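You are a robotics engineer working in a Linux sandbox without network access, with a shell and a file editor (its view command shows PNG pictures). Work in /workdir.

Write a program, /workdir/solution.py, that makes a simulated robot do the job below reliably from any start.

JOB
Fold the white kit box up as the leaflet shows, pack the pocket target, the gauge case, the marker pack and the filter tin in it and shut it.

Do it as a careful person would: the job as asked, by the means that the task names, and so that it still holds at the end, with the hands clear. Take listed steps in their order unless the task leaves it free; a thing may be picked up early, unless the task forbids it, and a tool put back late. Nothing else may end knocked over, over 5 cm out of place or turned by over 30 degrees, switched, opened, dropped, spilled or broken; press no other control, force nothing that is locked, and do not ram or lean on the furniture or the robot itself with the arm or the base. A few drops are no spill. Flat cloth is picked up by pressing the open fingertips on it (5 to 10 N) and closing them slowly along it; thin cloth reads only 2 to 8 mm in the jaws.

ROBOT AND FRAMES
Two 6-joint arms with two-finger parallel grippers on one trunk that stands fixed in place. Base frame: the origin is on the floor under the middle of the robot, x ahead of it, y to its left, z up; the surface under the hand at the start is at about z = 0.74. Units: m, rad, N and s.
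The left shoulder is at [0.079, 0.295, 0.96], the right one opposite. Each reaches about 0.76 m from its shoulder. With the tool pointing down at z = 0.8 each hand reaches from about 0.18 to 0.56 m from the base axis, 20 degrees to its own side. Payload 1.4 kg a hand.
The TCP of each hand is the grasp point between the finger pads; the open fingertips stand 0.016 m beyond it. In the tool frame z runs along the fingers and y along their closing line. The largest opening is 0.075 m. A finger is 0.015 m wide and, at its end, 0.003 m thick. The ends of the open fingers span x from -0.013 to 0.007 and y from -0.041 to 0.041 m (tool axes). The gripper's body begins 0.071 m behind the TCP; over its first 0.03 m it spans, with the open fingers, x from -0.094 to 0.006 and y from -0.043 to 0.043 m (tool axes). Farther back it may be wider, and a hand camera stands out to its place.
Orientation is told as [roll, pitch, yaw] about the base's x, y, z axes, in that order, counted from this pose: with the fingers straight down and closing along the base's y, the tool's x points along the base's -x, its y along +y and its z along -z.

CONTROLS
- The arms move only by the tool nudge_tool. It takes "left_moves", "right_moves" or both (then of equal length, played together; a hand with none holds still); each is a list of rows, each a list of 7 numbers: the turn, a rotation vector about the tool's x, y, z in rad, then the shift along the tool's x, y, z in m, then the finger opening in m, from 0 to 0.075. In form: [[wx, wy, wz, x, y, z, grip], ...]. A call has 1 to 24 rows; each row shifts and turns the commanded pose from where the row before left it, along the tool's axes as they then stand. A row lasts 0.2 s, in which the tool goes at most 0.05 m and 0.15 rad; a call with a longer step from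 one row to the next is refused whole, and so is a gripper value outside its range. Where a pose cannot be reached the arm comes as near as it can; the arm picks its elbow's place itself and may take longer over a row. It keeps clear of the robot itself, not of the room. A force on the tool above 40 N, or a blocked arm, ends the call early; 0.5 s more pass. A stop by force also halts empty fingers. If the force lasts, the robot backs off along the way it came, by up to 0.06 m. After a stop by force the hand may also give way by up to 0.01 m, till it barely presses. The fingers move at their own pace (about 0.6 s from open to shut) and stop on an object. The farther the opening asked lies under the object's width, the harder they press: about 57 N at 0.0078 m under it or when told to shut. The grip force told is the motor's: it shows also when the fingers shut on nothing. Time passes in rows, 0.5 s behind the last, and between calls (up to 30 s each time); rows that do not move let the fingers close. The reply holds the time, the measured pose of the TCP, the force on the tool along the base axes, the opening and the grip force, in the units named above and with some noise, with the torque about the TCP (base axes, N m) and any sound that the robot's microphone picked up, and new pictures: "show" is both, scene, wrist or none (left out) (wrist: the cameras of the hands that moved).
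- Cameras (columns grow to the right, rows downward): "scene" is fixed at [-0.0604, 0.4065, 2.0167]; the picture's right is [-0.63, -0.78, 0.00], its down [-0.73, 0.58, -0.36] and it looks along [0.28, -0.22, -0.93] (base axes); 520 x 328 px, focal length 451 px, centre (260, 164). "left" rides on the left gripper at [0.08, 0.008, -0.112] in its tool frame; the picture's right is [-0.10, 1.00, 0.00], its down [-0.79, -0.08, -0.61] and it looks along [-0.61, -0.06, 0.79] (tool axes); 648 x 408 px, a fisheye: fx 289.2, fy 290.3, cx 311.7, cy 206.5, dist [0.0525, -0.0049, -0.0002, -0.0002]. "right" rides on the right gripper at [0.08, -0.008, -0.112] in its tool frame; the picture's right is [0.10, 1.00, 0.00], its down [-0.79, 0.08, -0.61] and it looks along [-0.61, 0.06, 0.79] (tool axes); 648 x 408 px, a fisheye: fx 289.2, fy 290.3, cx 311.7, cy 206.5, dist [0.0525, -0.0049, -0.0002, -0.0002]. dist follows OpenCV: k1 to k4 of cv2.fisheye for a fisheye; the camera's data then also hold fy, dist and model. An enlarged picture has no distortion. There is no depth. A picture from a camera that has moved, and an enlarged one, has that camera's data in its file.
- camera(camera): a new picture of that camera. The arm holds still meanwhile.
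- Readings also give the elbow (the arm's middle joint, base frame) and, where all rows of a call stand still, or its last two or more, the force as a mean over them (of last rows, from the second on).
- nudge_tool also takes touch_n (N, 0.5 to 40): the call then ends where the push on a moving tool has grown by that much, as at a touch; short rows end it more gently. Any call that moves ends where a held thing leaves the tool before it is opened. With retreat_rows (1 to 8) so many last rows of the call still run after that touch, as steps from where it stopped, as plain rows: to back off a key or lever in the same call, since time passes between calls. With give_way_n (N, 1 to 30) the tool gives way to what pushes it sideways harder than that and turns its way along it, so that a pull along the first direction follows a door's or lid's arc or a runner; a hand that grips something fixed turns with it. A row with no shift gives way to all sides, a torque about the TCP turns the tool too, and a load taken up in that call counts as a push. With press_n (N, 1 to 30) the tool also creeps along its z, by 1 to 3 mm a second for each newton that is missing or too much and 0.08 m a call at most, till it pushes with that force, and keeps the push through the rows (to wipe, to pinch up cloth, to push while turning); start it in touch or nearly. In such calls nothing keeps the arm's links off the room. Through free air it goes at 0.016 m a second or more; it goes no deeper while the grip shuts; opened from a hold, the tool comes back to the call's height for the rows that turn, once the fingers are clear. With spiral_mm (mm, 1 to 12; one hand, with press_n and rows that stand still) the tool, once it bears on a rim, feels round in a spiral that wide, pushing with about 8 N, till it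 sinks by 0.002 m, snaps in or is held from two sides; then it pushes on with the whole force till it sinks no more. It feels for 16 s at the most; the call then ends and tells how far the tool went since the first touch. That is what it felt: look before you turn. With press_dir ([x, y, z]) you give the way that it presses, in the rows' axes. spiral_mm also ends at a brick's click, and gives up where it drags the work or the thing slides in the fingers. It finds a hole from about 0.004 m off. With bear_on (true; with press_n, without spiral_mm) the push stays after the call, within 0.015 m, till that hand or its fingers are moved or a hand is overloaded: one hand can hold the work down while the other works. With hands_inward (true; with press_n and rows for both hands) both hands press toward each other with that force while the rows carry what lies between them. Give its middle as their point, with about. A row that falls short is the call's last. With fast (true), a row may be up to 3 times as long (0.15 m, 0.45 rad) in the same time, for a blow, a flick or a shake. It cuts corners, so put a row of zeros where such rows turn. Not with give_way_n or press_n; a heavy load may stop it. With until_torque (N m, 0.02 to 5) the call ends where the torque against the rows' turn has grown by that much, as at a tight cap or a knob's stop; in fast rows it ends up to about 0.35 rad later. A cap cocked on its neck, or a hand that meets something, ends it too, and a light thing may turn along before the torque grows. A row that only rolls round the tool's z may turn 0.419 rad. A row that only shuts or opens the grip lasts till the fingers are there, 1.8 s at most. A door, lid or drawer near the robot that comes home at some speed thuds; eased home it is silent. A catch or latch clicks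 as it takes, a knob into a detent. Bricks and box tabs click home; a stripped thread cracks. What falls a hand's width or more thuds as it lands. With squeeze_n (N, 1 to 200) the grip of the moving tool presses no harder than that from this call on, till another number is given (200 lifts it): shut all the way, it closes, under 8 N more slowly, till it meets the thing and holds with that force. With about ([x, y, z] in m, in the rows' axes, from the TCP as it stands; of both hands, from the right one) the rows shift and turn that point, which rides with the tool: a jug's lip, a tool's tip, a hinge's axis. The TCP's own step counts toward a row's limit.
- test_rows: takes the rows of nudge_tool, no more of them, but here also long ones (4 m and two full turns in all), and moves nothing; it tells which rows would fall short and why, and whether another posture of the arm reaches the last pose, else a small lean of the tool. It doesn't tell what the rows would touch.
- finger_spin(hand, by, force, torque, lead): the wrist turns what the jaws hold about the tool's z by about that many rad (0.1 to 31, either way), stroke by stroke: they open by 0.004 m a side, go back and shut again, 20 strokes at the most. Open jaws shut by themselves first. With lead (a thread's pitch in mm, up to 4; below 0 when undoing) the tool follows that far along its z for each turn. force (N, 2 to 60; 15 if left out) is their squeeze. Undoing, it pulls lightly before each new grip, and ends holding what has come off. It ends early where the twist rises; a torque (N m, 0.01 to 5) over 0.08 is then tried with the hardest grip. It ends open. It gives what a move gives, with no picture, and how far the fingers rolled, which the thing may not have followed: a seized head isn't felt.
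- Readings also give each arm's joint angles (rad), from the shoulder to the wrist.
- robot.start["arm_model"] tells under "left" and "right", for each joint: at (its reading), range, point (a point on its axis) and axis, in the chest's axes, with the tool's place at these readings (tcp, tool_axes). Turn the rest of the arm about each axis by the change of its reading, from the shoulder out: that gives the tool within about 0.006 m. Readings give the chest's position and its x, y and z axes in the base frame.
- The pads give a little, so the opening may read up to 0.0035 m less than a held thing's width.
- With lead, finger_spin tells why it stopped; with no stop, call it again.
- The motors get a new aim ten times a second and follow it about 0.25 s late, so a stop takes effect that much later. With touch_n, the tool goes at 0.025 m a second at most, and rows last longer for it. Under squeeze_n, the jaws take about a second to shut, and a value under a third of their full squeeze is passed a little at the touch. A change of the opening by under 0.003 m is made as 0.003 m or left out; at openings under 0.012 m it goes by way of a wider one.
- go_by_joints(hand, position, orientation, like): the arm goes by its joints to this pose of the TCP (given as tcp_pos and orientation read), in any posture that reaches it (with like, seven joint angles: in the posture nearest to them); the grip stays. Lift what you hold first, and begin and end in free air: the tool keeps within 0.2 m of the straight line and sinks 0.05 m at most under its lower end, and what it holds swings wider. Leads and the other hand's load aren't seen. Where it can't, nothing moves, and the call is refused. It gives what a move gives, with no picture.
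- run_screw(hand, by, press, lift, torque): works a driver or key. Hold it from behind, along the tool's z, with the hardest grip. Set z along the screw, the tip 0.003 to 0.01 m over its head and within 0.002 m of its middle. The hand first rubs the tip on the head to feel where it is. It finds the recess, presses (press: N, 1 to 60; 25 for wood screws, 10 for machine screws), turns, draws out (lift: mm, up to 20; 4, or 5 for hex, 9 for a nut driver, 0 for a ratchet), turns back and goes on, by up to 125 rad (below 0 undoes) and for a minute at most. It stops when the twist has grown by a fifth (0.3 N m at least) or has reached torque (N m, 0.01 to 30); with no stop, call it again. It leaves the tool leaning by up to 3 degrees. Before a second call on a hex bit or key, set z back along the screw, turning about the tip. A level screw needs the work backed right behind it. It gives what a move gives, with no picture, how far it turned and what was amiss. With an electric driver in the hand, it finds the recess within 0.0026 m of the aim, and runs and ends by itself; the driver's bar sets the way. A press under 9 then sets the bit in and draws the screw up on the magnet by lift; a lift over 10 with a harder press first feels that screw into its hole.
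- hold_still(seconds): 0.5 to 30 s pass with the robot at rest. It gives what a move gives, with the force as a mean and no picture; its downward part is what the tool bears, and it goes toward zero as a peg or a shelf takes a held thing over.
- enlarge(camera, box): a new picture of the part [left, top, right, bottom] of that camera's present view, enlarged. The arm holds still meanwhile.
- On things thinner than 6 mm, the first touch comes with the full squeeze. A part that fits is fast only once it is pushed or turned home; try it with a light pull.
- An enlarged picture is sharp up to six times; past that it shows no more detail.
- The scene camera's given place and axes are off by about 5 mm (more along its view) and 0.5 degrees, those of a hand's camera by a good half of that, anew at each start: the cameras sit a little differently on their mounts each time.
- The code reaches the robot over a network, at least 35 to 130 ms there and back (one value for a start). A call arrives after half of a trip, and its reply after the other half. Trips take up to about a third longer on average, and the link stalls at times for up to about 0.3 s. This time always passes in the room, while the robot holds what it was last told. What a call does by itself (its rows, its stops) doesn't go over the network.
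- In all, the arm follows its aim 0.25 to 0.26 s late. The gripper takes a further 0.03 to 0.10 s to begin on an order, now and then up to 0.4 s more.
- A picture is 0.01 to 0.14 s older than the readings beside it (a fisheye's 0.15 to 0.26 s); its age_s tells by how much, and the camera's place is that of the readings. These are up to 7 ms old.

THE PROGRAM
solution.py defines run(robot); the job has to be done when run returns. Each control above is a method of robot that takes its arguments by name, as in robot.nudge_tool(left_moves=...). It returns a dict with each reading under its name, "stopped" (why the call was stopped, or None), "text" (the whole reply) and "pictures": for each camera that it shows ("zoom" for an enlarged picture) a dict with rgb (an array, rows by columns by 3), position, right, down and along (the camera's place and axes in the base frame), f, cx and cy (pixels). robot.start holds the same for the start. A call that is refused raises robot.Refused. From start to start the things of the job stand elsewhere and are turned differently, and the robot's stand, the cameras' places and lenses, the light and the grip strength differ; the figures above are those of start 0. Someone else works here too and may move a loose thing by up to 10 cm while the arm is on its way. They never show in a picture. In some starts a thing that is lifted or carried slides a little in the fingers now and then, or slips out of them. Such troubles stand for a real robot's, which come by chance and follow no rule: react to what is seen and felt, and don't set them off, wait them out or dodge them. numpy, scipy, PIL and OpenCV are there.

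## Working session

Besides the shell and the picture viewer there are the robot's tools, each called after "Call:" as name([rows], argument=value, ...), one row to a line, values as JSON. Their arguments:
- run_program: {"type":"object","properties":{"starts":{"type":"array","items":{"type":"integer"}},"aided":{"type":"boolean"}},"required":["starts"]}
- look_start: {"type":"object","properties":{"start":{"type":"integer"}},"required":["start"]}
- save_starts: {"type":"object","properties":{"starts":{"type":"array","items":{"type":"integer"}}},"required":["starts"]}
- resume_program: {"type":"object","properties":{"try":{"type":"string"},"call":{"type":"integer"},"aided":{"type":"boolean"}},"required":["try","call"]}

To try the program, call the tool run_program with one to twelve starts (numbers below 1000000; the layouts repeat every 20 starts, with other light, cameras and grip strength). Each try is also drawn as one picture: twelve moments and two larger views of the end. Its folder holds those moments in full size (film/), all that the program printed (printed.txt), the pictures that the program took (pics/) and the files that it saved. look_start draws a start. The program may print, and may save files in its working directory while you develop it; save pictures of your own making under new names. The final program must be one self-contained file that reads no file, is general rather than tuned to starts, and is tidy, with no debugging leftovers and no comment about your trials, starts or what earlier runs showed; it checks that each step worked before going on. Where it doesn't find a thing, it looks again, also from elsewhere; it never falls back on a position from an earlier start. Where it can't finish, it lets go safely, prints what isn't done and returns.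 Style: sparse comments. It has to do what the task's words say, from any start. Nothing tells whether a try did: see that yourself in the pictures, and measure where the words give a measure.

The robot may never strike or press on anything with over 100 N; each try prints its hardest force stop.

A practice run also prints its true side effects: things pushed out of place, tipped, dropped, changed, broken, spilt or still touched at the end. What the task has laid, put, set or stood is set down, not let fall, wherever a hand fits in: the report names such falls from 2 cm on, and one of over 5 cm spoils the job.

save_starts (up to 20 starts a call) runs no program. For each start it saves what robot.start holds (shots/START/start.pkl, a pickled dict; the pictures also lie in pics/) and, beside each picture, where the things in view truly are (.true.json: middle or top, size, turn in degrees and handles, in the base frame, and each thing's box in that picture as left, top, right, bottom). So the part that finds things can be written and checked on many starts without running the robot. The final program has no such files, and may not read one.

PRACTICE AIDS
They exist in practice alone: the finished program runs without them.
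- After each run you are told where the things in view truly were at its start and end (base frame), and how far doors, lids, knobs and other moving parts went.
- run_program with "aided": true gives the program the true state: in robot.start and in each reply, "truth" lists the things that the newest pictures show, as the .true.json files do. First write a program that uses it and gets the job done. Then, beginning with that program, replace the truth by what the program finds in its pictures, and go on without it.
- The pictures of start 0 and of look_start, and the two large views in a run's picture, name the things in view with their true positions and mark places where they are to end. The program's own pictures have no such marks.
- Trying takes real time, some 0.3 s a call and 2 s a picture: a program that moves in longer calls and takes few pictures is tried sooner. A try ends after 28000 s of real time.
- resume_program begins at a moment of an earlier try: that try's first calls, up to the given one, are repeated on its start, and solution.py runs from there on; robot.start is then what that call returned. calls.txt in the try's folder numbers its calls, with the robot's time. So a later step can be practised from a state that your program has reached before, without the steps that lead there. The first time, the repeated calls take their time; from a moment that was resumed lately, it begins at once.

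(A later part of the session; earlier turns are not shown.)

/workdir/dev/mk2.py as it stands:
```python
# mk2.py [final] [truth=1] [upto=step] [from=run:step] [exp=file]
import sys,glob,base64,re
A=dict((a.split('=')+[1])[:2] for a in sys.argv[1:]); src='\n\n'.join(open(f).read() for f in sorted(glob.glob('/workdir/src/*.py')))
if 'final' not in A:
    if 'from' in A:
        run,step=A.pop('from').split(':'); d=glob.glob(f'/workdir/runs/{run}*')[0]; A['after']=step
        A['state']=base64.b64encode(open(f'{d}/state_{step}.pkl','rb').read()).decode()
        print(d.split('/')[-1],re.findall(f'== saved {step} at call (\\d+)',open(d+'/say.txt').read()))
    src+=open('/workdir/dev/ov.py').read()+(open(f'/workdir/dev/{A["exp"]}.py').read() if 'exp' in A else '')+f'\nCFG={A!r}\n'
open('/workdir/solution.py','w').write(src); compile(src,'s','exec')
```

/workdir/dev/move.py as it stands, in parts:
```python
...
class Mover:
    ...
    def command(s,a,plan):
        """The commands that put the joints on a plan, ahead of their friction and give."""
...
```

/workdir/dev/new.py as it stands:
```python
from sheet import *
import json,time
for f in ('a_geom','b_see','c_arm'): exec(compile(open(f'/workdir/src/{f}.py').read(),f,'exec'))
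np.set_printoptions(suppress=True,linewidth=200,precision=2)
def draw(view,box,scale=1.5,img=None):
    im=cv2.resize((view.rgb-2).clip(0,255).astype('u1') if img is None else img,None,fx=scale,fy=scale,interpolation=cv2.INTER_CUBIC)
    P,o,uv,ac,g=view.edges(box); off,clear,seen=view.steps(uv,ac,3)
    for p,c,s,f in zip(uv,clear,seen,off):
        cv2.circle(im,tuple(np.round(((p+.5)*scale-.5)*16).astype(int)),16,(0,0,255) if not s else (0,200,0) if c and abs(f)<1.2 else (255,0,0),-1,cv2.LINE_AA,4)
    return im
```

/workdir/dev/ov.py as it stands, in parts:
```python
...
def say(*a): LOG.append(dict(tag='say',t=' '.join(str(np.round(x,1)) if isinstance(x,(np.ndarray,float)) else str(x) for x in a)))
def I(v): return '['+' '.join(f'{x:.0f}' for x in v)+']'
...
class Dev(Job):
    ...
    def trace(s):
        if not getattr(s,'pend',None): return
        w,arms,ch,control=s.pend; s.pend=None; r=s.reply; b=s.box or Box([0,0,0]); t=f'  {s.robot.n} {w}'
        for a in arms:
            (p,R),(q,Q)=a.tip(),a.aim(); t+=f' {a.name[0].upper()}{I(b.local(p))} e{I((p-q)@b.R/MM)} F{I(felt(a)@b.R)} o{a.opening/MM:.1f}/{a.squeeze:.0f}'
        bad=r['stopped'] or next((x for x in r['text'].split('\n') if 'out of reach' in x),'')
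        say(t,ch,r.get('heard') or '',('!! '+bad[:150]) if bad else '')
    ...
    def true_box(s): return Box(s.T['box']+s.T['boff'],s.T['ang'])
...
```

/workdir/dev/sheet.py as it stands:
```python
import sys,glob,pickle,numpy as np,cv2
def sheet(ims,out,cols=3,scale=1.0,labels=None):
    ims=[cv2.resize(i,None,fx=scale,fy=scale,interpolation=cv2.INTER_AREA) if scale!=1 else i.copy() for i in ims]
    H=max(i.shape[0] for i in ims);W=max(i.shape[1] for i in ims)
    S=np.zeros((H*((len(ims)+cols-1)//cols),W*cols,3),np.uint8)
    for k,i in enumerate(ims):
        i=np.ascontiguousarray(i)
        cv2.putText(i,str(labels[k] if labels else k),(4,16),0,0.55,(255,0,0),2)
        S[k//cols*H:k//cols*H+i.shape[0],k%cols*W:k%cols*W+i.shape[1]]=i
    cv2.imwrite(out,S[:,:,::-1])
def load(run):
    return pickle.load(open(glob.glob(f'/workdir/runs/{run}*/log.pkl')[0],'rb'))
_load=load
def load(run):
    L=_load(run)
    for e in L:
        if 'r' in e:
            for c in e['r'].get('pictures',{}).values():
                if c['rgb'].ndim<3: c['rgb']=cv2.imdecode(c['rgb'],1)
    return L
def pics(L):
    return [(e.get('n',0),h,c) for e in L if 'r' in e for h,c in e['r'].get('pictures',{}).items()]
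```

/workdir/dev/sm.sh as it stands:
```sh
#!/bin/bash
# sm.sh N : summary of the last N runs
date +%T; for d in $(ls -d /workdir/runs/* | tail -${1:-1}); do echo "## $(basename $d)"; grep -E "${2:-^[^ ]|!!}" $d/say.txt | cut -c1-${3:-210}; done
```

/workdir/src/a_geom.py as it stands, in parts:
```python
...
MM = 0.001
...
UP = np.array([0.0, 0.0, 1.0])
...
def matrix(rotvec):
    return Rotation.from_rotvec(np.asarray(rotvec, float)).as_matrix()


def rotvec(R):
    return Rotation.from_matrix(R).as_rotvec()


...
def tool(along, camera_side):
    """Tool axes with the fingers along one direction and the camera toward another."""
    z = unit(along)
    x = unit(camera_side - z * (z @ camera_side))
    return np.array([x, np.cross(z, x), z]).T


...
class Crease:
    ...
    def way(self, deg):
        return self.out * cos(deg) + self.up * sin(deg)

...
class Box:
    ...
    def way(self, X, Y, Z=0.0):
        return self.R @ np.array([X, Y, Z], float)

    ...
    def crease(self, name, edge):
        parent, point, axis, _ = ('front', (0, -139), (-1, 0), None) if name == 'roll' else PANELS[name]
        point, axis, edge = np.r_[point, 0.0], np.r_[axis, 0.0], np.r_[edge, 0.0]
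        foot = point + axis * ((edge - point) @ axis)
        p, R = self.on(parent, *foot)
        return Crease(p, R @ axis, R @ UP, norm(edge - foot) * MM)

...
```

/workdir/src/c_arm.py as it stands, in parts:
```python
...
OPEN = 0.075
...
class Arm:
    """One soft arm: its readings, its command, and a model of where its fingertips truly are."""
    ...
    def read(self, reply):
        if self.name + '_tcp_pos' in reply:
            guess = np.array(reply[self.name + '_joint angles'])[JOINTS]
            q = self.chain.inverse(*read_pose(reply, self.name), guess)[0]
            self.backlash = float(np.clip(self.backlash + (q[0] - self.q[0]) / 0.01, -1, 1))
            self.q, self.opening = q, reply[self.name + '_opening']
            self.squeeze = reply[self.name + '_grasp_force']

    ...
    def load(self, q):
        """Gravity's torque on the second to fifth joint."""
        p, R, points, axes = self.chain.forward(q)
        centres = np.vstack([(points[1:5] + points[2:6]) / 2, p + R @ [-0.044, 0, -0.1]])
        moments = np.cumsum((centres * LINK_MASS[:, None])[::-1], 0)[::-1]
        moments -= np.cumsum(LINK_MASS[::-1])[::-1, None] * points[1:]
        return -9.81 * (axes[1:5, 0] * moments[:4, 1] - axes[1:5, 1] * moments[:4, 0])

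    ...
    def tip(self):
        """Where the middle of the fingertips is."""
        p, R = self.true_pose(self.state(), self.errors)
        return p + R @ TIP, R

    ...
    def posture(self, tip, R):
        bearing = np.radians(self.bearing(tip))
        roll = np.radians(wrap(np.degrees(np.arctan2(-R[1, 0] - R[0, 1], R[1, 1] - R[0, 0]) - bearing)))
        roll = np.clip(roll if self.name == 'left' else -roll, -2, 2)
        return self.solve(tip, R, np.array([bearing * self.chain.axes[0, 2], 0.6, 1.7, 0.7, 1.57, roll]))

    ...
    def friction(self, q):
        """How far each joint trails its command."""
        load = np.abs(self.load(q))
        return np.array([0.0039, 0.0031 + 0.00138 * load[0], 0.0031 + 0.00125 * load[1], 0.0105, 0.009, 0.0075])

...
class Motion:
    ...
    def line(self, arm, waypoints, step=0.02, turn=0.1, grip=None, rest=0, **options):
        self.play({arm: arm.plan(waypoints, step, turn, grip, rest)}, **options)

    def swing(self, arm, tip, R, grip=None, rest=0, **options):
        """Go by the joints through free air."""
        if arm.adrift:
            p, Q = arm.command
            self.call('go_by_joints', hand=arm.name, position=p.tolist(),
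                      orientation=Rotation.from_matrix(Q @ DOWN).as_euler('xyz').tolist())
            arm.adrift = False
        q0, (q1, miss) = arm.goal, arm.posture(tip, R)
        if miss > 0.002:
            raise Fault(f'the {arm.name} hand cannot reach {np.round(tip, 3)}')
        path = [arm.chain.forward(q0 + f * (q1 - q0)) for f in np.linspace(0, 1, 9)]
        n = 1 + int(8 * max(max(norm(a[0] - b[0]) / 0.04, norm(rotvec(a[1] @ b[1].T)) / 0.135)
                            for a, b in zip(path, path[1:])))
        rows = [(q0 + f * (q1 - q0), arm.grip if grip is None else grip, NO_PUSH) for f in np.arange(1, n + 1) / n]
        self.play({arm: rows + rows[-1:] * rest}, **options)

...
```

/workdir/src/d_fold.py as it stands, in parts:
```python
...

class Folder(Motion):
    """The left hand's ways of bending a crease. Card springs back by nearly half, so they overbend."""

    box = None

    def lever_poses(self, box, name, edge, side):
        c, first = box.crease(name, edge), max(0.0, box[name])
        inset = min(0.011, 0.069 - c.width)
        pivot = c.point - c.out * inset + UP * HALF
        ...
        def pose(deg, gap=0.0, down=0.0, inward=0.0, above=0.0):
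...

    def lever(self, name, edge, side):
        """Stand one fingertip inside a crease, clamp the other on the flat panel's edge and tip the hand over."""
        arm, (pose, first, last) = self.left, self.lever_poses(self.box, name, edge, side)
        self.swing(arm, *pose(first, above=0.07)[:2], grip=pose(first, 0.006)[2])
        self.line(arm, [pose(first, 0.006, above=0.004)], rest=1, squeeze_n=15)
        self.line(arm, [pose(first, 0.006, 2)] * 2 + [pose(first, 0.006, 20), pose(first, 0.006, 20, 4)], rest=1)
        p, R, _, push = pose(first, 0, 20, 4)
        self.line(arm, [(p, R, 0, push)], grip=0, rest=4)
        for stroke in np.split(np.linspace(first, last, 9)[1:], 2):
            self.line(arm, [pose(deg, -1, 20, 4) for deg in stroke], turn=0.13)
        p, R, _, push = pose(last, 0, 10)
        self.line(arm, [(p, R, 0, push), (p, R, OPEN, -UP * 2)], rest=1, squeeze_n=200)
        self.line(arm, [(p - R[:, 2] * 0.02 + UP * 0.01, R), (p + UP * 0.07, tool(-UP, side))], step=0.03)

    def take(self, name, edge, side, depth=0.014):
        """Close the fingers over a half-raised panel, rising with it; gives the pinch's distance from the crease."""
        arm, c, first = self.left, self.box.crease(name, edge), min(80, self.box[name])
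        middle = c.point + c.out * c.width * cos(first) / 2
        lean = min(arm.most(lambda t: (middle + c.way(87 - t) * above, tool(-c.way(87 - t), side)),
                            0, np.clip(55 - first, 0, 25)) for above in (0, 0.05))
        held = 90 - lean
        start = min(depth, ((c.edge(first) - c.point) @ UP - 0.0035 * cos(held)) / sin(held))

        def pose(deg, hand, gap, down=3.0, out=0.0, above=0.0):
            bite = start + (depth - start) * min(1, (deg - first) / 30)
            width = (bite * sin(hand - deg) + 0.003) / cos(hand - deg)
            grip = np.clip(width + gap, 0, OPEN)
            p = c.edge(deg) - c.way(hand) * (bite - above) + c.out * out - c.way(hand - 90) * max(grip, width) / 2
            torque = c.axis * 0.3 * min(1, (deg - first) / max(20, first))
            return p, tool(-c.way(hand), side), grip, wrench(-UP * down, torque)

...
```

```bash
cd /workdir/runs; sed -n 1,400p 090_start13/say.txt | awk '$1=="look" || ($1+0>=22 && $1+0<=140)' | cut -c1-190 | grep -v "view.swing"
```

```text
look 25 sides.bring_near [401 179 176]  
  26 lever.swing L[-108 -12 70] e[2 -2 -2] F[0 1 3] o65.0/0   
  27 side.lever L[-112 -11 4] e[1 -1 -2] F[0 0 1] o65.0/0   
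  28 side.lever L[-110 -10 -0] e[3 -0 -2] F[2 0 -18] o64.7/0   
  29 side.lever L[-109 -9 0] e[1 1 -1] F[2 0 -18] o57.7/9   
  30 side.lever L[-103 -11 9] e[5 -1 -2] F[1 -0 -16] o56.4/10 sideL=24  
  31 side.lever L[-94 -12 13] e[9 -2 -6] F[1 -0 -11] o38.5/0 sideL=7  
  32 side.lever L[-109 -11 29] e[-7 -1 9] F[-0 -0 -5] o74.9/0   
  33 side.lever L[-101 -11 88] e[2 -1 -2] F[-0 0 -0] o74.9/0   
look 36 sides.side [401 178 176] sideL=7 
  37 lever.swing L[-108 -11 71] e[1 -1 -1] F[-0 0 -0] o64.0/0   
  38 side.lever L[-112 -13 4] e[1 -3 -1] F[0 1 2] o64.0/0   
  39 side.lever L[-108 -11 -1] e[5 -1 -3] F[2 0 -17] o63.7/0   
  40 side.lever L[-109 -10 1] e[1 0 -1] F[2 0 -17] o57.5/13   
  41 side.lever L[-105 -11 7] e[3 -1 -2] F[2 0 -16] o47.3/4 BOX[397 172 176] sideL=18  
  42 side.lever L[-97 -11 9] e[7 -1 -7] F[3 -0 -10] o29.9/0 sideL=9  
  43 side.lever L[-114 -10 26] e[-10 0 9] F[-0 -0 -6] o74.4/0 BOX[393 171 176]  
  44 side.lever L[-102 -11 86] e[2 -1 -1] F[-0 0 -0] o74.6/0   
look 47 sides.side [391 177 176]  
  48 lever.swing L[-109 -10 71] e[1 -0 -0] F[-0 0 -1] o63.4/0   
  49 side.lever L[-111 -12 5] e[1 -2 -1] F[-0 1 1] o63.4/0   
  50 side.lever L[-108 -12 -1] e[4 -2 -2] F[2 0 -17] o63.2/0   
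  51 side.lever L[-108 -9 1] e[1 1 -1] F[2 0 -17] o57.5/13   
  52 side.lever L[-103 -12 7] e[6 -2 -3] F[2 0 -17] o55.4/10 sideL=28  
  53 side.lever L[-99 -11 12] e[5 -1 -4] F[2 -0 -11] o41.9/0 BOX[385 170 177] sideL=14  
  54 side.lever L[-114 -11 25] e[-10 -1 9] F[0 0 -4] o74.9/0 BOX[382 170 177]  
  55 side.lever L[-102 -12 86] e[3 -2 -0] F[-0 1 1] o74.9/0   
look 58 sides.side [380 176 177] sideL=13 
  59 take.swing L[-124 -13 64] e[2 -3 -1] F[-0 1 3] o53.0/0   
  60 side.take L[-118 -13 8] e[1 -3 1] F[-0 1 4] o53.0/0   
  61 side.take L[-119 -13 9] e[2 -3 3] F[-1 1 -1] o25.5/8 BOX[376 169 178] sideL=19  
  62 side.take L[-89 -12 41] e[3 -2 6] F[-2 0 -3] o2.1/54 sideL=88  
  63 side.carry L[-100 -161 41] e[-7 -2 6] F[-0 0 -1] o2.1/54 BOX[395 311 -180] sideL=91  
  64 side.flatten L[-60 -12 31] e[11 -2 -3] F[2 -0 -9] o2.1/54 BOX[379 313 180] sideL=121  
  65 side.flatten L[-47 -13 20] e[11 -3 -5] F[2 0 -12] o10.4/3 BOX[376 313 -180] sideL=140 fearL=-7 bearL=-7  
  66 side.flatten L[-51 -11 13] e[3 -1 -7] F[4 1 -15] o18.5/3 fearL=-10 bearL=-10  
  67 flatten.wait fearL=-7 bearL=-8  
  68 side.flatten L[-84 -10 40] e[4 0 -1] F[-0 0 1] o34.1/0 BOX[358 311 -178] sideL=78 fearL=-1 bearL=-1  
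  69 side.flatten L[-87 -10 81] e[1 0 1] F[-0 0 1] o34.1/0   
look 72 sides.side [357 317 -178] sideL=78 
  73 crush.swing L[-100 -12 88] e[0 -2 -1] F[-0 0 0] o0.0/42   
  74 side.crush L[-100 -12 54] e[1 -2 1] F[-0 0 -1] o0.0/41   
  75 side.crush L[-99 -12 50] e[-0 -2 1] F[1 0 -6] o0.0/42   
  76 side.crush L[-52 -12 34] e[4 -2 1] F[-0 0 -13] o0.0/41 sideL=140 fearL=-6 bearL=-7  
  77 side.crush L[-49 -12 30] e[6 -2 -3] F[-0 0 -16] o0.0/41 sideL=144 fearL=-18 bearL=-18  
  78 side.crush L[-47 -12 26] e[7 -2 -4] F[-0 0 -22] o0.0/41 sideL=150 fearL=-32 bearL=-33  
  79 side.crush L[-42 -12 16] e[9 -2 -9] F[-0 0 -24] o0.0/42 sideL=162 fearL=-74 bearL=-74  
  80 side.crush L[-85 -10 51] e[5 -0 2] F[-1 0 -2] o0.0/42 sideL=93 fearL=-38 bearL=-38  
  81 side.crush L[-88 -11 91] e[2 -1 2] F[-0 0 -1] o0.0/41   
look 84 sides.side [357 317 -178] sideL=93 fearL=-38 bearL=-38 
  85 place.swing L[-89 44 91] e[1 -1 3] F[-1 1 -2] o40.0/0   
  86 sides.place L[-91 43 30] e[-1 -2 2] F[-0 1 -3] o40.0/0   
  87 place.set_grip L[-91 42 30] e[-1 -3 2] F[-0 1 -2] o2.1/54 sideL=90  
  88 place.carry L[-113 44 30] e[3 -2 2] F[-1 1 -2] o2.1/54 BOX[380 315 180]  
  89 place.let_go L[-87 43 28] e[3 -2 -0] F[-1 1 -1] o50.2/0   
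  90 place.let_go L[-89 43 80] e[1 -2 2] F[-0 1 -1] o50.2/0   
look 93 sides.place [379 321 180] sideL=89 
  94 lever.swing L[108 -11 77] e[-1 -1 5] F[-1 -1 -6] o65.0/0   
  95 side.lever L[113 -12 11] e[-0 -2 5] F[-1 -1 -8] o65.0/0   
  96 side.lever L[120 -11 2] e[7 -1 1] F[-3 0 -20] o64.5/0   
  97 side.lever L[115 -11 2] e[5 -1 1] F[-3 0 -21] o51.2/10   
  98 side.lever L[111 -11 10] e[3 -1 -1] F[-2 1 -16] o49.9/10 sideR=21  
  99 side.lever L[99 -10 12] e[-3 -0 -7] F[-3 1 -15] o33.3/0 sideR=8  
  100 side.lever L[117 -11 30] e[15 -1 11] F[-0 -0 -6] o74.6/0   
  101 side.lever L[102 -12 93] e[-0 -2 4] F[-1 -0 -3] o74.9/0   
look 104 sides.side [380 321 180] sideR=8 
  105 lever.swing L[106 -13 77] e[-3 -3 5] F[-1 -0 -4] o64.0/0   
  106 side.lever L[110 -13 11] e[-2 -3 6] F[-1 -1 -8] o64.0/0   
  107 side.lever L[120 -11 2] e[8 -1 1] F[-3 0 -21] o63.4/0   
  108 side.lever L[115 -11 2] e[6 -1 1] F[-3 0 -20] o49.9/9   
  109 side.lever L[112 -10 9] e[4 -0 -1] F[-2 1 -16] o45.5/14 BOX[382 315 180] sideR=24  
  110 side.lever L[108 -10 14] e[4 -0 -2] F[-4 1 -14] o44.7/9 sideR=40  
  111 side.lever L[112 -11 25] e[8 -1 9] F[0 -0 -6] o74.6/0 BOX[386 314 179] sideR=24  
  112 side.lever L[103 -12 91] e[-1 -2 4] F[-1 -0 -3] o74.9/0   
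look 115 sides.side [385 320 179] sideR=24 
  116 take.swing L[132 -10 78] e[-1 -0 9] F[-6 -3 -17] o43.9/0   
  117 side.take L[120 -13 20] e[1 -3 8] F[-7 -4 -21] o43.9/0   
  118 side.take L[128 -11 15] e[7 -1 4] F[-6 -4 -22] o15.3/0 sideR=22  
  119 side.take L[94 -12 44] e[3 -2 9] F[-1 -1 -13] o2.1/54 BOX[388 313 179] sideR=86  
  120 side.flatten L[43 -10 39] e[-26 -0 1] F[-1 -1 -11] o1.8/54 BOX[411 311 178] sideR=117  
  121 side.flatten L[34 -10 25] e[-23 0 -2] F[-2 0 -11] o9.4/2 sideR=137 fearR=-3 bearR=-3  
  122 side.flatten L[37 -9 21] e[-15 1 -1] F[-2 0 -20] o14.0/9   
  123 flatten.wait   
  124 side.flatten L[87 -11 49] e[-1 -1 6] F[-0 -1 -5] o33.0/0 BOX[415 311 178] sideR=76  
  125 side.flatten L[90 -11 89] e[2 -1 6] F[-1 -1 -5] o33.0/0   
look 128 sides.side [414 317 178] sideR=76 
  129 crush.swing L[103 -13 95] e[-0 -3 7] F[-0 1 -6] o0.0/37   
  130 side.crush L[103 -13 59] e[-0 -3 7] F[-0 1 -6] o0.0/37   
  131 side.crush L[96 -13 49] e[-5 -3 1] F[-1 1 -6] o0.0/37   
  132 side.crush L[60 -13 22] e[4 -3 -12] F[-0 1 -3] o0.0/37 sideR=80  
  133 side.crush L[87 -13 55] e[-3 -3 6] F[0 1 -5] o0.0/37   
  134 side.crush L[93 -12 95] e[3 -2 6] F[-0 0 -4] o0.0/37   
look 137 sides.side [414 317 178] sideR=80 
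  138 crush.swing L[99 -11 96] e[-1 -1 8] F[0 0 -7] o0.0/41   
  139 side.crush L[101 -12 60] e[1 -2 7] F[-0 0 -5] o0.0/42   
  140 side.crush L[96 -12 50] e[-2 -2 1] F[-1 0 -7] o0.0/42   
look 147 sides.side [414 317 178]  
look 157 sides.side [414 317 178]  
look 167 sides.side [414 317 178]  
look 177 sides.side [414 317 178]  
look 187 sides.side [414 317 178]  
look 197 sides.side [414 317 178]  
look 207 sides.side [414 317 178]  
```

```bash
cd /workdir/runs; grep -E "view.swing|crush.swing" 090_start13/say.txt | sed -n '18,60p' | cut -c1-120; sed -n '129,134p' 090_start13/calls.txt | cut -c1-300; cat ../dev/py; grep -n "range" -A8 ../start0/*.txt 2>/dev/null | head
```

```text
  20 view.swing R[-18 261 69] e[-0 -0 -1] F[0 0 1] o0.0/41   
  22 view.swing R[92 437 188] e[0 0 -2] F[-0 -0 1] o74.9/0   
  23 view.swing L[39 -10 150] e[1 0 0] F[-0 -0 -0] o74.9/0   
  24 view.swing L[2 -1 149] e[2 -1 -1] F[-0 1 -1] o74.9/0   
  25 view.swing L[2 0 151] e[2 0 1] F[-0 -0 -1] o74.9/0   
  34 view.swing L[38 -10 150] e[-0 1 -0] F[0 -0 1] o74.9/0   
  35 view.swing L[2 0 149] e[2 0 -1] F[-0 -0 0] o74.9/0   
  36 view.swing L[1 -1 152] e[1 -1 2] F[-0 -0 -1] o74.9/0   
  45 view.swing L[39 -10 150] e[1 1 -0] F[-0 -0 1] o74.6/0   
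  46 view.swing L[2 -1 150] e[2 -1 -0] F[-0 0 -0] o74.6/0   
  47 view.swing L[1 -1 153] e[1 -1 3] F[-0 -0 -1] o74.6/0   
  56 view.swing L[37 -11 150] e[-1 0 -0] F[0 -0 -1] o74.9/0   
  57 view.swing L[2 -1 150] e[2 -1 0] F[-0 0 -1] o74.9/0   
  58 view.swing L[2 -1 152] e[2 -1 2] F[-1 -0 -1] o74.9/0   
  70 view.swing L[41 3 151] e[1 1 1] F[-0 -0 -1] o74.9/0   
  71 view.swing L[3 -1 150] e[3 -1 0] F[-0 0 -1] o74.9/0   
  72 view.swing L[2 -0 152] e[2 -0 2] F[-1 -0 -2] o74.9/0   
  73 crush.swing L[-100 -12 88] e[0 -2 -1] F[-0 0 0] o0.0/42   
  82 view.swing L[41 -2 153] e[1 -3 3] F[-0 1 -3] o74.9/0   
  83 view.swing L[2 -1 152] e[2 -1 2] F[-1 1 -2] o74.9/0   
  84 view.swing L[2 -1 152] e[2 -1 2] F[-1 -0 -2] o74.9/0   
  91 view.swing L[41 -0 153] e[1 -3 3] F[-0 1 -3] o74.9/0   
  92 view.swing L[3 -2 153] e[3 -2 3] F[-1 1 -3] o74.9/0   
  93 view.swing L[1 -1 154] e[1 -1 4] F[-1 -0 -3] o74.9/0   
  102 view.swing L[41 1 154] e[1 -1 4] F[-0 0 -4] o74.9/0   
  103 view.swing L[2 -2 153] e[2 -2 3] F[-1 1 -3] o74.9/0   
  104 view.swing L[1 -2 154] e[1 -2 4] F[-1 -0 -3] o74.9/0   
  113 view.swing L[42 0 153] e[2 -2 3] F[-0 1 -3] o74.9/0   
  114 view.swing L[1 -1 153] e[1 -1 3] F[-1 1 -3] o74.9/0   
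  115 view.swing L[1 -2 155] e[1 -2 5] F[-1 -0 -4] o74.9/0   
  126 view.swing L[39 2 156] e[-1 -2 6] F[-0 1 -6] o74.9/0   
  127 view.swing L[1 -1 156] e[1 -1 6] F[-1 1 -4] o74.9/0   
  128 view.swing L[1 -1 156] e[1 -1 6] F[-1 -1 -5] o74.9/0   
  129 crush.swing L[103 -13 95] e[-0 -3 7] F[-0 1 -6] o0.0/37   
  135 view.swing L[41 1 157] e[2 -2 7] F[-0 1 -6] o74.9/0   
  136 view.swing L[3 -1 155] e[3 -1 5] F[-1 1 -3] o74.9/0   
  137 view.swing L[2 -1 156] e[2 -1 6] F[-1 -1 -5] o74.9/0   
  138 crush.swing L[99 -11 96] e[-1 -1 8] F[0 0 -7] o0.0/41   
  145 view.swing L[42 3 157] e[2 -1 7] F[-0 0 -5] o74.9/0   
  146 view.swing L[2 -0 156] e[2 -0 6] F[-1 1 -4] o74.9/0   
  147 view.swing L[1 -1 156] e[1 -1 6] F[-1 -1 -5] o74.9/0   
  148 crush.swing L[99 -11 98] e[-1 -1 9] F[-0 0 -8] o0.0/42   
  155 view.swing L[42 4 158] e[2 1 8] F[-0 -0 -6] o74.9/0   
129 324.2 s nudge_tool
130 325.4 s nudge_tool
131 326.6 s nudge_tool
132 331.0 s nudge_tool
133 334.4 s nudge_tool
134 335.4 s nudge_tool
#!/bin/bash
cd /workdir/dev; PYTHONPATH=/workdir/dev:$PYTHONPATH exec python3 "$@"
```

```bash
cd /workdir/dev; cat > /tmp/k1.py <<'E'
from new import *
import pickle,glob
st=pickle.load(open(glob.glob('/workdir/shots/13/start.pkl')[0],'rb'))
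a=Arm(st,'left'); print(a.chain.low,a.chain.high); print(a.chain.points, a.chain.axes)
for x in (0.25,0.28,0.31,0.35,0.45):
  for side in (np.array([-1.,0,0]),np.array([0,1.,0])):
    q,m=a.posture(np.array([x,0.33,0.79]),tool(-UP,side)); print(x,q,m,a.load(q),a.friction(q)*1e3)
E
./py /tmp/k1.py
```

```text
[-2.58 -1.54  0.03 -1.54  0.03 -2.06] [3.02 2.06 3.05 1.54 3.11 2.06]
[[0.06 0.3  0.92]
 [0.07 0.29 0.96]
 [0.13 0.24 1.21]
 [0.31 0.06 1.23]
 [0.34 0.04 1.16]
 [0.31 0.06 1.12]] [[ 0.    0.   -1.  ]
 [ 0.69  0.72  0.  ]
 [ 0.69  0.72  0.  ]
 [ 0.69  0.72  0.  ]
 [ 0.72 -0.69  0.01]
 [ 0.    0.02  1.  ]]
0.25 [-0.13  0.14  2.45  0.55  1.57 -0.13] 4.2507379533172863e-07 [ 4.83  3.69  0.16 -0.  ] [ 3.9   9.76  7.72 10.5   9.    7.5 ]
0.25 [ 0.07 -0.03  2.63  0.54  1.57 -1.5 ] 3.2320274998138646e-07 [ 3.43  3.65  0.16 -0.  ] [ 3.9   7.83  7.66 10.5   9.    7.5 ]
0.28 [-0.11  0.23  2.33  0.58  1.57 -0.11] 1.2745673830617213e-05 [ 5.71  3.78  0.16 -0.  ] [ 3.9  10.98  7.83 10.5   9.    7.5 ]
0.28 [ 0.06  0.08  2.51  0.55  1.57 -1.51] 3.106009354664608e-06 [ 4.36  3.66  0.16 -0.  ] [ 3.9   9.11  7.68 10.5   9.    7.5 ]
0.31 [-0.1   0.33  2.2   0.62  1.57 -0.1 ] 9.121927407255392e-07 [ 6.57  3.9   0.16 -0.  ] [ 3.9  12.17  7.98 10.5   9.    7.5 ]
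0.31 [ 0.06  0.18  2.39  0.57  1.57 -1.51] 6.928165441596396e-07 [ 5.26  3.73  0.16 -0.  ] [ 3.9  10.35  7.77 10.5   9.    7.5 ]
0.35 [-0.09  0.45  2.01  0.68  1.57 -0.09] 3.899823155312998e-07 [ 7.7   4.1   0.16 -0.  ] [ 3.9  13.73  8.22 10.5   9.    7.5 ]
0.35 [ 0.05  0.31  2.22  0.61  1.57 -1.52] 1.854306429460956e-05 [ 6.42  3.88  0.16 -0.  ] [ 3.9  11.96  7.95 10.5   9.    7.5 ]
0.45 [-0.07  0.78  1.46  0.91  1.57 -0.07] 9.83247646608197e-07 [10.49  4.68  0.16 -0.  ] [ 3.9  17.57  8.95 10.5   9.    7.5 ]
0.45 [ 0.04  0.62  1.73  0.79  1.57 -1.54] 3.764705991558558e-07 [ 9.24  4.41  0.16 -0.  ] [ 3.9  15.85  8.61 10.5   9.    7.5 ]
```

```bash
cd /workdir/src; python3 - <<'E'
s=open('c_arm.py').read()
s=s.replace('''        """Go by the joints through free air."""
        if arm.adrift:
''','''        """Go by the joints through free air. Rows only add up, so work starts from an absolute command."""
        if arm.adrift or 'show' not in options:
''')
open('c_arm.py','w').write(s)
E
cat > ../dev/l1.py <<'E'
def lev(s,name,edge,side,sq1,sq2,down,inward,n1,strokes,slow=0.13):
    s.box=s.true_box(); say('LEVER',name,sq1,sq2,down,inward,n1,strokes,'from',s.box[name])
    arm,(pose,first,last)=s.left,s.lever_poses(s.box,name,edge,side)
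    s.swing(arm,*pose(first,above=0.07)[:2],grip=pose(first,0.006)[2])
    s.line(arm,[pose(first,0.006,above=0.004)],rest=1,squeeze_n=sq1)
    s.line(arm,[pose(first,0.006,2)]*2+[pose(first,0.006,down),pose(first,0.006,down,inward)],rest=1)
    p,R,_,push=pose(first,0,down,inward)
    s.line(arm,[(p,R,0,push)],grip=0,rest=4)
    degs=np.linspace(first,last,9)[1:]
    if n1: s.line(arm,[pose(d,-1,down,inward) for d in degs[:n1]],turn=slow)
    for st in np.array_split(degs[n1:],strokes): s.line(arm,[pose(d,-1,down,inward) for d in st],turn=slow,squeeze_n=sq2)
    p,R,_,push=pose(last,0,10)
    s.line(arm,[(p,R,0,push),(p,R,OPEN,-UP*2)],rest=1,squeeze_n=200)
    s.line(arm,[(p-R[:,2]*0.02+UP*0.01,R),(p+UP*0.07,tool(-UP,side))],step=0.03)
    say('  -> ',s.true_box()[name],last)
def main(s):
    b=s.true_box()
    lev(s,'sideL',(-139,-10),b.way(0,-1),15,30,22,4,3,3)
    lev(s,'wingL',(-126.4,230),b.way(0,-1),22,22,26,4,3,3)
    lev(s,'sideR',(139,-55),b.way(0,-1),15,30,22,4,3,3)
E
cd ../dev; python3 mk2.py truth=1 from=090_start13:survey exp=l1
```

```text
090_start13 ['22']
```

Call:
resume_program(try="090_start13", call=22, aided=true)

```text
start 13: the program ran to its end; ended at 78 s after 14 calls; force stops 0; side effects: none; picture: runs/091_start13/film.png
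truly, at the start (base frame, m): white kit box middle [0.402, 0.173, 0.741], turned 176.0 degrees; pocket target middle [0.343, -0.234, 0.752], turned -90.0 degrees; white kit box inside top [0.402, 0.171, 0.743], turned 176.0 degrees; gauge case middle [0.343, -0.31, 0.754], turned -90.0 degrees; marker pack middle [0.447, -0.234, 0.753], turned -90.0 degrees; filter tin middle [0.447, -0.31, 0.753], turned -90.0 degrees; kit goods tray middle [0.395, -0.272, 0.746], turned -90.0 degrees; white kit box lid flap middle [0.377, -0.144, 0.741], turned to 0.0 degrees (shut 90.0, open 0.0); white kit box right back ear middle [0.278, 0.072, 0.741], turned to 0.0 degrees (shut 90.0, open 0.0); white kit box right lid wing middle [0.28, -0.038, 0.741], turned to 0.0 degrees (shut 90.0, open 0.0); white kit box right side middle [0.287, 0.182, 0.741], turned to 0.0 degrees (shut 90.0, open 0.0); white kit box back wall middle [0.393, 0.062, 0.741], turned to -0.0 degrees (shut 90.0, open 0.0); white kit box lid middle [0.385, -0.043, 0.741], turned to 0.0 degrees (shut 90.0, open 0.0); white kit box left lid wing middle [0.49, -0.054, 0.741], turned to 0.0 degrees (shut 90.0, open 0.0); white kit box right front ear middle [0.296, 0.294, 0.741], turned to -0.0 degrees (shut 90.0, open 0.0); white kit box left back ear middle [0.509, 0.054, 0.741], turned to 0.0 degrees (shut 90.0, open 0.0)
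truly, at the end (base frame, m): white kit box middle [0.398, 0.173, 0.741], turned 176.0 degrees; pocket target middle [0.343, -0.234, 0.752], turned -90.0 degrees; white kit box inside top [0.398, 0.171, 0.743], turned 176.0 degrees; gauge case middle [0.343, -0.31, 0.754], turned -90.0 degrees; marker pack middle [0.447, -0.234, 0.753], turned -90.0 degrees; filter tin middle [0.447, -0.31, 0.753], turned -90.0 degrees; white kit box left side middle [0.513, 0.164, 0.744], turned to 6.1 degrees (shut 90.0, open 0.0); white kit box left front ear middle [0.521, 0.277, 0.744], turned to 0.0 degrees (shut 90.0, open 0.0); white kit box left back ear middle [0.505, 0.055, 0.744], turned to 0.0 degrees (shut 90.0, open 0.0); white kit box front wall middle [0.406, 0.283, 0.742], turned to 0.0 degrees (shut 90.0, open 0.0); white kit box back wall middle [0.39, 0.062, 0.741], turned to 0.0 degrees (shut 90.0, open 0.0); white kit box wall top middle [0.408, 0.31, 0.742], turned to 0.0 degrees (shut 90.0, open 0.0); white kit box inner wall middle [0.41, 0.337, 0.742], turned to 0.0 degrees (shut 90.0, open 0.0); kit goods tray middle [0.395, -0.272, 0.746], turned -90.0 degrees; kit box leaflet middle [0.674, -0.004, 0.873], turned -100.0 degrees; white kit box lid flap middle [0.376, -0.144, 0.741], turned to -0.0 degrees (shut 90.0, open 0.0)
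truly, parts that move: white kit box lid flap turns from 90 (shut) to 0 (open) degrees: 0 at the start, 0 to 0 on the way, -0 at the end; white kit box right back ear turns from 90 (shut) to 0 (open) degrees: 0 at the start, 0 to 0 on the way, 0 at the end; white kit box right lid wing turns from 90 (shut) to 0 (open) degrees: 0 at the start, 0 to 0 on the way, 0 at the end; white kit box right side turns from 90 (shut) to 0 (open) degrees: 0 at the start, 0 to 0 on the way, 0 at the end; white kit box back wall turns from 90 (shut) to 0 (open) degrees: -0 at the start, -0 to 0.1 on the way, 0 at the end; white kit box lid turns from 90 (shut) to 0 (open) degrees: 0 at the start, 0 to 0 on the way, 0 at the end; white kit box left lid wing turns from 90 (shut) to 0 (open) degrees: 0 at the start, 0 to 0 on the way, 0 at the end; white kit box right front ear turns from 90 (shut) to 0 (open) degrees: -0 at the start, -0 to -0 on the way, -0 at the end
Not done: the left hand cannot reach [ 0.482 -0.058  0.811]
```

```bash
cd /workdir/dev; ./sm.sh 1 "." 150
```

```text
05:39:20
## 091_start13
LEVER sideL 15 30 22 4 3 3 from 0.0
  23 lev.swing   
  24 lev.swing L[-112 -7 69] e[-2 3 -2] F[0 -1 -1] o65.0/0   
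  25 lev L[-112 -9 4] e[1 1 -2] F[-0 -0 -1] o65.0/0   
  26 lev L[-108 -8 -1] e[4 2 -3] F[2 -0 -22] o64.7/0   
  27 lev L[-108 -7 -1] e[1 3 -2] F[2 -1 -22] o57.7/14   
  28 lev L[-104 -7 6] e[5 3 -3] F[1 -1 -19] o56.7/9 sideL=18  
  29 lev L[-94 -8 7] e[13 2 -7] F[-0 -1 -16] o28.6/0 BOX[398 172 176] sideL=6  
  30 lev L[-83 -9 3] e[21 1 -15] F[-1 -1 -13] o0.0/11   
  31 lev L[-83 -9 2] e[20 1 -17] F[0 -1 -11] o0.0/10   
  32 lev L[-113 -8 29] e[-11 2 10] F[-0 -0 -5] o74.9/0   
  33 lev L[-99 -12 87] e[3 -2 -3] F[0 1 3] o74.9/0   
  ->  6.1 48.0
LEVER wingL 22 22 26 4 3 3 from 0.0
  34 lev.swing   
END FAILED 34 Fault('the left hand cannot reach [ 0.482 -0.058  0.811]') ['main', 'lev', 'swing']
FAULT 34  the left hand cannot reach [ 0.482 -0.058  0.811] ['main', 'lev', 'swing']
  35 recover.set_grip L[-105 -11 87] e[1 -1 -2] F[0 0 1] o74.9/0   
  36 recover.rise L[-103 -12 120] e[2 -0 -2] F[0 0 2] o74.9/0   
```

```bash
cd /workdir/dev; python3 - <<'E'
s=open('l1.py').read()
s=s[:s.index('def main')]+'''def main(s):
    b=s.true_box()
    lev(s,'sideL',(-139,-10),b.way(0,-1),25,25,26,4,0,8)
    lev(s,'sideR',(139,-55),b.way(0,-1),25,25,26,4,0,8)
'''
open('l1.py','w').write(s)
s=open('ov.py').read()
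s=s.replace("o{a.opening/MM:.1f}/{a.squeeze:.0f}'","w{I(np.degrees(rotvec(R@Q.T)@b.R))} o{a.opening/MM:.1f}/{a.squeeze:.0f}'")
open('ov.py','w').write(s)
E
python3 mk2.py truth=1 from=090_start13:survey exp=l1; grep -n "def lever" -A32 job.py | head -60
```

```text
090_start13 ['22']
39:    def lever(s,h,name,at,cam,last=48.,inset=.011,squeeze=15.,press=20.,assist=4.,parts=1):
40-        """Stand one fingertip inside a crease, push the other against the flap's edge and tip the hand over."""
41-        c=s.crease(name,at); a=s.arms[h]; first=max(0.,s.ang.get(name,0.)); inset=min(inset,.069-c.r)
42-        edge=lambda t:c.o+c.r*c.way(t)-HALF*c.way(t+90)
43-        A=c.o-c.out*inset+UP*HALF; e=(edge(first)-A)@c.way(90-np.degrees(2*HALF/(c.r+inset)))
44-        def pose(t,more,V,P=0.,dz=0.):
45-            E=edge(t)-A; L=np.linalg.norm(E)
46-            phi=np.degrees(np.arctan2(E@UP,E@c.out)-np.arcsin(e/L)); d=np.sqrt(L*L-e*e)
47-            mid=A+c.way(phi)*(d+max(0,more))/2+UP*dz; F=-UP*V-c.out*P
48-            M=np.cross(A-mid,F)*min(1,.8+(t-first)/15)+c.ax*.3*min(1,(t-first)/19)
49-            return mid,tool(-c.way(phi+90),cam),float(np.clip(d+more,0,.075)),np.r_[F,M]
50-        last=s.most(h,lambda t:pose(t+6,0,0),30,last)
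51-        s.swing(h,*pose(first,0,0,dz=.07)[:2],grip=pose(first,.006,0)[2])
52-        s.line(h,[pose(first,.006,0,dz=.004)],rest=1,squeeze_n=squeeze)
53-        s.line(h,[pose(first,.006,2)]*2+[pose(first,.006,press),pose(first,.006,press,assist)],rest=1)
54-        p,R,g,F=pose(first,0,press,assist); s.line(h,[(p,R,0.,F)],grip=0,rest=4); o0=a.opening
55-        for ts in np.array_split(np.linspace(first,last,9)[1:],parts):
56-            s.line(h,[pose(t,-1,press,assist) for t in ts],turn=.13)
57-            say('lever',name,first,last,'open',o0/MM,g/MM,a.opening/MM,pose(ts[-1],0,0)[2]/MM,s.last[h+'_grasp_force'],a.force,ang(s))
58-        p,R,g,F=pose(last,0,press/2)
59-        s.line(h,[(p,R,a.grip,F),(p,R,.075,-UP*2)],rest=1,squeeze_n=200)
60-        s.line(h,[(p-R[:,2]*.02+UP*.01,R),(p+UP*.07,tool(-UP,cam))],step=.03)
61-    def erect(s,h,name,at,cam,depth=.016,tilt=25.):
62-        """Close the fingers over a half-raised flap, rising with its edge till it stands between them."""
63-        c=s.crease(name,at); a=s.arms[h]; first=min(80,s.ang[name])
64-        edge=lambda deg:c.o+c.r*c.way(deg)-HALF*c.way(deg+90)
65-        top=90-s.most(h,lambda t:(edge(first)+c.way(85-t)*.05,tool(-c.way(85-t),cam)),0,min(tilt,max(0,55-first)))
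66-        e0=min(depth,((edge(first)-c.o)@UP-.0035*np.cos(np.radians(top)))/np.sin(np.radians(top)))
67-        def pose(deg,hand,more=0.,V=3.,off=0.,dz=0.):
68-            t=np.radians(hand-deg); z=-c.way(hand); y=c.way(hand-90); f=min(1,(deg-first)/30)
69-            e=e0+f*(depth-e0); d=e*np.tan(t)+.003/np.cos(t); g=float(np.clip(d+more,0,.075))
70-            return edge(deg)+z*(e-dz)+c.out*off-y*max(g,d)/2,tool(z,cam),g,np.r_[-UP*V,c.ax*.3*min(1,(deg-first)/max(20,first))]
71-        w=pose(first,top,.02,0,.008,.06); s.swing(h,*w[:2],grip=w[2])
```

Call:
resume_program(try="090_start13", call=22, aided=true)

```text
start 13: the program ran to its end; ended at 98 s after 30 calls; force stops 0; side effects: none; picture: runs/092_start13/film.png
truly, at the start (base frame, m): white kit box middle [0.402, 0.173, 0.741], turned 176.0 degrees; pocket target middle [0.343, -0.234, 0.752], turned -90.0 degrees; white kit box inside top [0.402, 0.171, 0.743], turned 176.0 degrees; gauge case middle [0.343, -0.31, 0.754], turned -90.0 degrees; marker pack middle [0.447, -0.234, 0.753], turned -90.0 degrees; filter tin middle [0.447, -0.31, 0.753], turned -90.0 degrees; kit goods tray middle [0.395, -0.272, 0.746], turned -90.0 degrees; white kit box lid flap middle [0.377, -0.144, 0.741], turned to 0.0 degrees (shut 90.0, open 0.0); white kit box right back ear middle [0.278, 0.072, 0.741], turned to 0.0 degrees (shut 90.0, open 0.0); white kit box right lid wing middle [0.28, -0.038, 0.741], turned to 0.0 degrees (shut 90.0, open 0.0); white kit box right side middle [0.287, 0.182, 0.741], turned to 0.0 degrees (shut 90.0, open 0.0); white kit box back wall middle [0.393, 0.062, 0.741], turned to -0.0 degrees (shut 90.0, open 0.0); white kit box lid middle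 [0.385, -0.043, 0.741], turned to 0.0 degrees (shut 90.0, open 0.0); white kit box left lid wing middle [0.49, -0.054, 0.741], turned to 0.0 degrees (shut 90.0, open 0.0); white kit box right front ear middle [0.296, 0.294, 0.741], turned to -0.0 degrees (shut 90.0, open 0.0); white kit box left back ear middle [0.509, 0.054, 0.741], turned to 0.0 degrees (shut 90.0, open 0.0)
truly, at the end (base frame, m): white kit box middle [0.401, 0.172, 0.741], turned 176.0 degrees; pocket target middle [0.343, -0.234, 0.752], turned -90.0 degrees; white kit box inside top [0.401, 0.17, 0.743], turned 176.0 degrees; gauge case middle [0.343, -0.31, 0.754], turned -90.0 degrees; marker pack middle [0.447, -0.234, 0.753], turned -90.0 degrees; filter tin middle [0.447, -0.31, 0.753], turned -90.0 degrees; white kit box right side middle [0.286, 0.18, 0.747], turned to 12.9 degrees (shut 90.0, open 0.0); white kit box right front ear middle [0.295, 0.293, 0.747], turned to 0.2 degrees (shut 90.0, open 0.0); white kit box front wall middle [0.409, 0.282, 0.742], turned to 0.9 degrees (shut 90.0, open 0.0); white kit box wall top middle [0.411, 0.309, 0.742], turned to -0.1 degrees (shut 90.0, open 0.0); white kit box inner wall middle [0.414, 0.336, 0.743], turned to -0.0 degrees (shut 90.0, open 0.0); white kit box right back ear middle [0.278, 0.071, 0.747], turned to 0.1 degrees (shut 90.0, open 0.0); white kit box back wall middle [0.392, 0.061, 0.742], turned to 0.0 degrees (shut 90.0, open 0.0); kit goods tray middle [0.395, -0.272, 0.746], turned -90.0 degrees; white kit box left side middle [0.516, 0.163, 0.742], turned to 1.0 degrees (shut 90.0, open 0.0); white kit box left front ear middle [0.525, 0.275, 0.742], turned to 0.1 degrees (shut 90.0, open 0.0)
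truly, parts that move: white kit box lid flap turns from 90 (shut) to 0 (open) degrees: 0 at the start, 0 to 0 on the way, 0 at the end; white kit box right back ear turns from 90 (shut) to 0 (open) degrees: 0 at the start, 0 to 0.1 on the way, 0.1 at the end; white kit box right lid wing turns from 90 (shut) to 0 (open) degrees: 0 at the start, 0 to 0 on the way, 0 at the end; white kit box right side turns from 90 (shut) to 0 (open) degrees: 0 at the start, 0 to 41.4 on the way, 12.9 at the end; white kit box back wall turns from 90 (shut) to 0 (open) degrees: -0 at the start, -0 to 0.1 on the way, 0 at the end; white kit box lid turns from 90 (shut) to 0 (open) degrees: 0 at the start, 0 to 0 on the way, 0 at the end; white kit box left lid wing turns from 90 (shut) to 0 (open) degrees: 0 at the start, 0 to 0 on the way, 0 at the end; white kit box right front ear turns from 90 (shut) to 0 (open) degrees: -0 at the start, -0 to 0.2 on the way, 0.2 at the end
```

```bash
cd /workdir/dev; ./sm.sh 1 "." 150
```

```text
05:41:00
## 092_start13
LEVER sideL 25 25 26 4 0 8 from 0.0
  23 lev.swing   
  24 lev.swing L[-111 -8 69] e[-1 2 -3] F[0 -0 -0] w[0 0 0] o65.0/0   
  25 lev L[-112 -9 4] e[1 1 -2] F[0 -0 1] w[0 -0 -0] o65.0/0   
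  26 lev L[-108 -9 -3] e[5 1 -5] F[2 -0 -25] w[-0 -1 -0] o64.5/0   
  27 lev L[-108 -6 -2] e[2 4 -3] F[2 -1 -25] w[0 -0 -0] o58.5/21   
  28 lev L[-108 -7 1] e[1 3 -3] F[1 -0 -23] w[1 -0 -0] o46.3/0 BOX[399 172 176]  
  29 lev L[-100 -8 2] e[10 2 -5] F[1 -0 -21] w[0 -2 0] o30.4/0   
  30 lev L[-92 -8 2] e[16 2 -6] F[-0 -1 -20] w[-0 -3 0] o13.3/0   
  31 lev L[-87 -8 2] e[21 2 -9] F[-1 -1 -19] w[0 -4 0] o0.5/0   
  32 lev L[-86 -8 3] e[21 2 -11] F[-1 -1 -17] w[0 -4 0] o0.3/0   
  33 lev L[-86 -9 2] e[20 1 -13] F[-0 -1 -13] w[1 -4 0] o0.3/0   
  34 lev L[-85 -9 3] e[19 1 -15] F[-0 -1 -12] w[1 -4 -0] o0.3/0   
  35 lev L[-85 -9 3] e[18 1 -17] F[0 -1 -11] w[1 -4 -0] o0.0/0   
  36 lev L[-112 -8 29] e[-10 2 10] F[-0 -0 -6] w[0 3 -0] o74.6/0   
  37 lev L[-100 -11 87] e[3 -1 -2] F[-0 0 1] w[-0 -1 -0] o74.9/0   
  ->  1.1 48.0
LEVER sideR 25 25 26 4 0 8 from 0.1
  38 lev.swing   
  39 lev.swing L[110 -56 72] e[0 -1 0] F[0 0 0] w[0 0 0] o65.0/0   
  40 lev L[114 -57 5] e[1 -2 -1] F[1 1 4] w[0 0 0] o65.0/0   
  41 lev L[118 -57 1] e[5 -2 -1] F[-1 0 -25] w[-0 -1 0] o64.5/0   
  42 lev L[113 -58 1] e[3 -3 -1] F[-2 1 -25] w[-1 -1 -0] o54.1/22   
  43 lev L[113 -57 3] e[3 -2 -1] F[-1 1 -25] w[-1 -0 -0] o53.0/21 sideR=6  
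  44 lev L[115 -57 6] e[6 -2 -1] F[-1 0 -25] w[-1 -1 -0] o45.5/23 sideR=11  
  45 lev L[115 -57 8] e[6 -2 -1] F[-0 0 -25] w[-1 -1 -0] o44.2/23 sideR=16  
  46 lev L[113 -56 9] e[5 -1 -2] F[-1 1 -23] w[-1 -1 -0] o44.2/22 sideR=21  
  47 lev L[112 -56 11] e[5 -1 -2] F[-1 1 -23] w[-1 -1 -0] o43.9/21 sideR=26  
  48 lev L[110 -56 13] e[4 -1 -3] F[-2 1 -22] w[-1 -1 -0] o43.9/20 sideR=31  
  49 lev L[108 -56 14] e[4 -1 -4] F[-3 1 -21] w[-0 -0 -0] o43.9/21 sideR=36  
  50 lev L[106 -56 16] e[4 -1 -3] F[-1 0 -22] w[-0 -1 -0] o43.2/26 sideR=41  
  51 lev L[121 -54 31] e[18 1 12] F[0 -1 -7] w[-0 -6 1] o74.4/0 BOX[401 172 176] sideR=10  
  52 lev L[101 -55 89] e[-1 -0 0] F[0 -0 -0] w[-0 0 0] o74.9/0 sideR=13  
  ->  12.9 48.0
END ok flap=0 bearR=0 wingR=0 sideR=13 back=0 lid=0 wingL=0 fearR=0 bearL=0 front=1 top=-0 inner=-0 sideL=1 fearL=0
```

```bash
cd /workdir/src; python3 - <<'E'
s=open('d_fold.py').read()
a=s.index("    def lever(self"); b=s.index("    def take(self")
s=s[:a]+'''    def lever(self, name, edge, side):
        """Stand one fingertip inside a crease, clamp the other on the flat panel's edge and tip the hand over."""
        arm, axis = self.left, self.box.crease(name, edge).axis
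        ideal, first, last = self.lever_poses(self.box, name, edge, side)
        p, R, grip, _ = ideal(first, 0.006)
        self.swing(arm, p + UP * 0.07, R, grip=grip)
        self.line(arm, [(p + UP * 0.004, R)], rest=1, squeeze_n=SQ)
        self.line(arm, [(p, R, grip, -UP * 2)] * 2 + [(p, R, grip, -UP * DN)], rest=1)
        # With both fingertips down, the hand's true tilt is known.
        level = matrix(axis * (rotvec(arm.tip()[1] @ R.T) @ axis))

        def pose(*arguments):
            p, R, *more = ideal(*arguments)
            return p, level @ R, *more

        self.line(arm, [pose(first, 0.006, DN, 4)] * 2)
        p, R, _, push = pose(first, 0, DN, 4)
        self.line(arm, [(p, R, 0, push)], grip=0, rest=4)
        for stroke in np.split(np.linspace(first, last, 9)[1:], 2):
            self.line(arm, [pose(deg, -1, DN, 4) for deg in stroke], turn=0.13)
        (p, R), grip = arm.tip(), arm.opening + 0.01
        p = p + R[:, 1] * np.sign(R[2, 1]) * 0.005
        self.line(arm, [(p, R, grip, -UP * 8), (p, R, grip, -UP * 2)], grip=grip, squeeze_n=200, loose=True)
        self.line(arm, [(p - R[:, 2] * 0.02 + UP * 0.01, R), (p + UP * 0.07, tool(-UP, side))], step=0.03)

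'''+s[b:]
s=s.replace("class Folder(Motion):","SQ, DN = 15, 20\n\n\nclass Folder(Motion):")
open('d_fold.py','w').write(s)
E
cat > ../dev/l1.py <<'E'
def lev(s,name,edge,side):
    s.box=s.true_box(); say('LEVER',name,SQ,DN,'from',s.box[name]); s.lever(name,edge,side); say('  -> ',s.true_box()[name])
def main(s):
    b=s.true_box()
    lev(s,'sideL',(-139,-10),b.way(0,-1))
    lev(s,'sideR',(139,-55),b.way(0,-1))
    lev(s,'roll',(15,-187.1),b.way(1,0))
E
cd ../dev; python3 mk2.py truth=1 from=090_start13:survey exp=l1
```

```text
090_start13 ['22']
```

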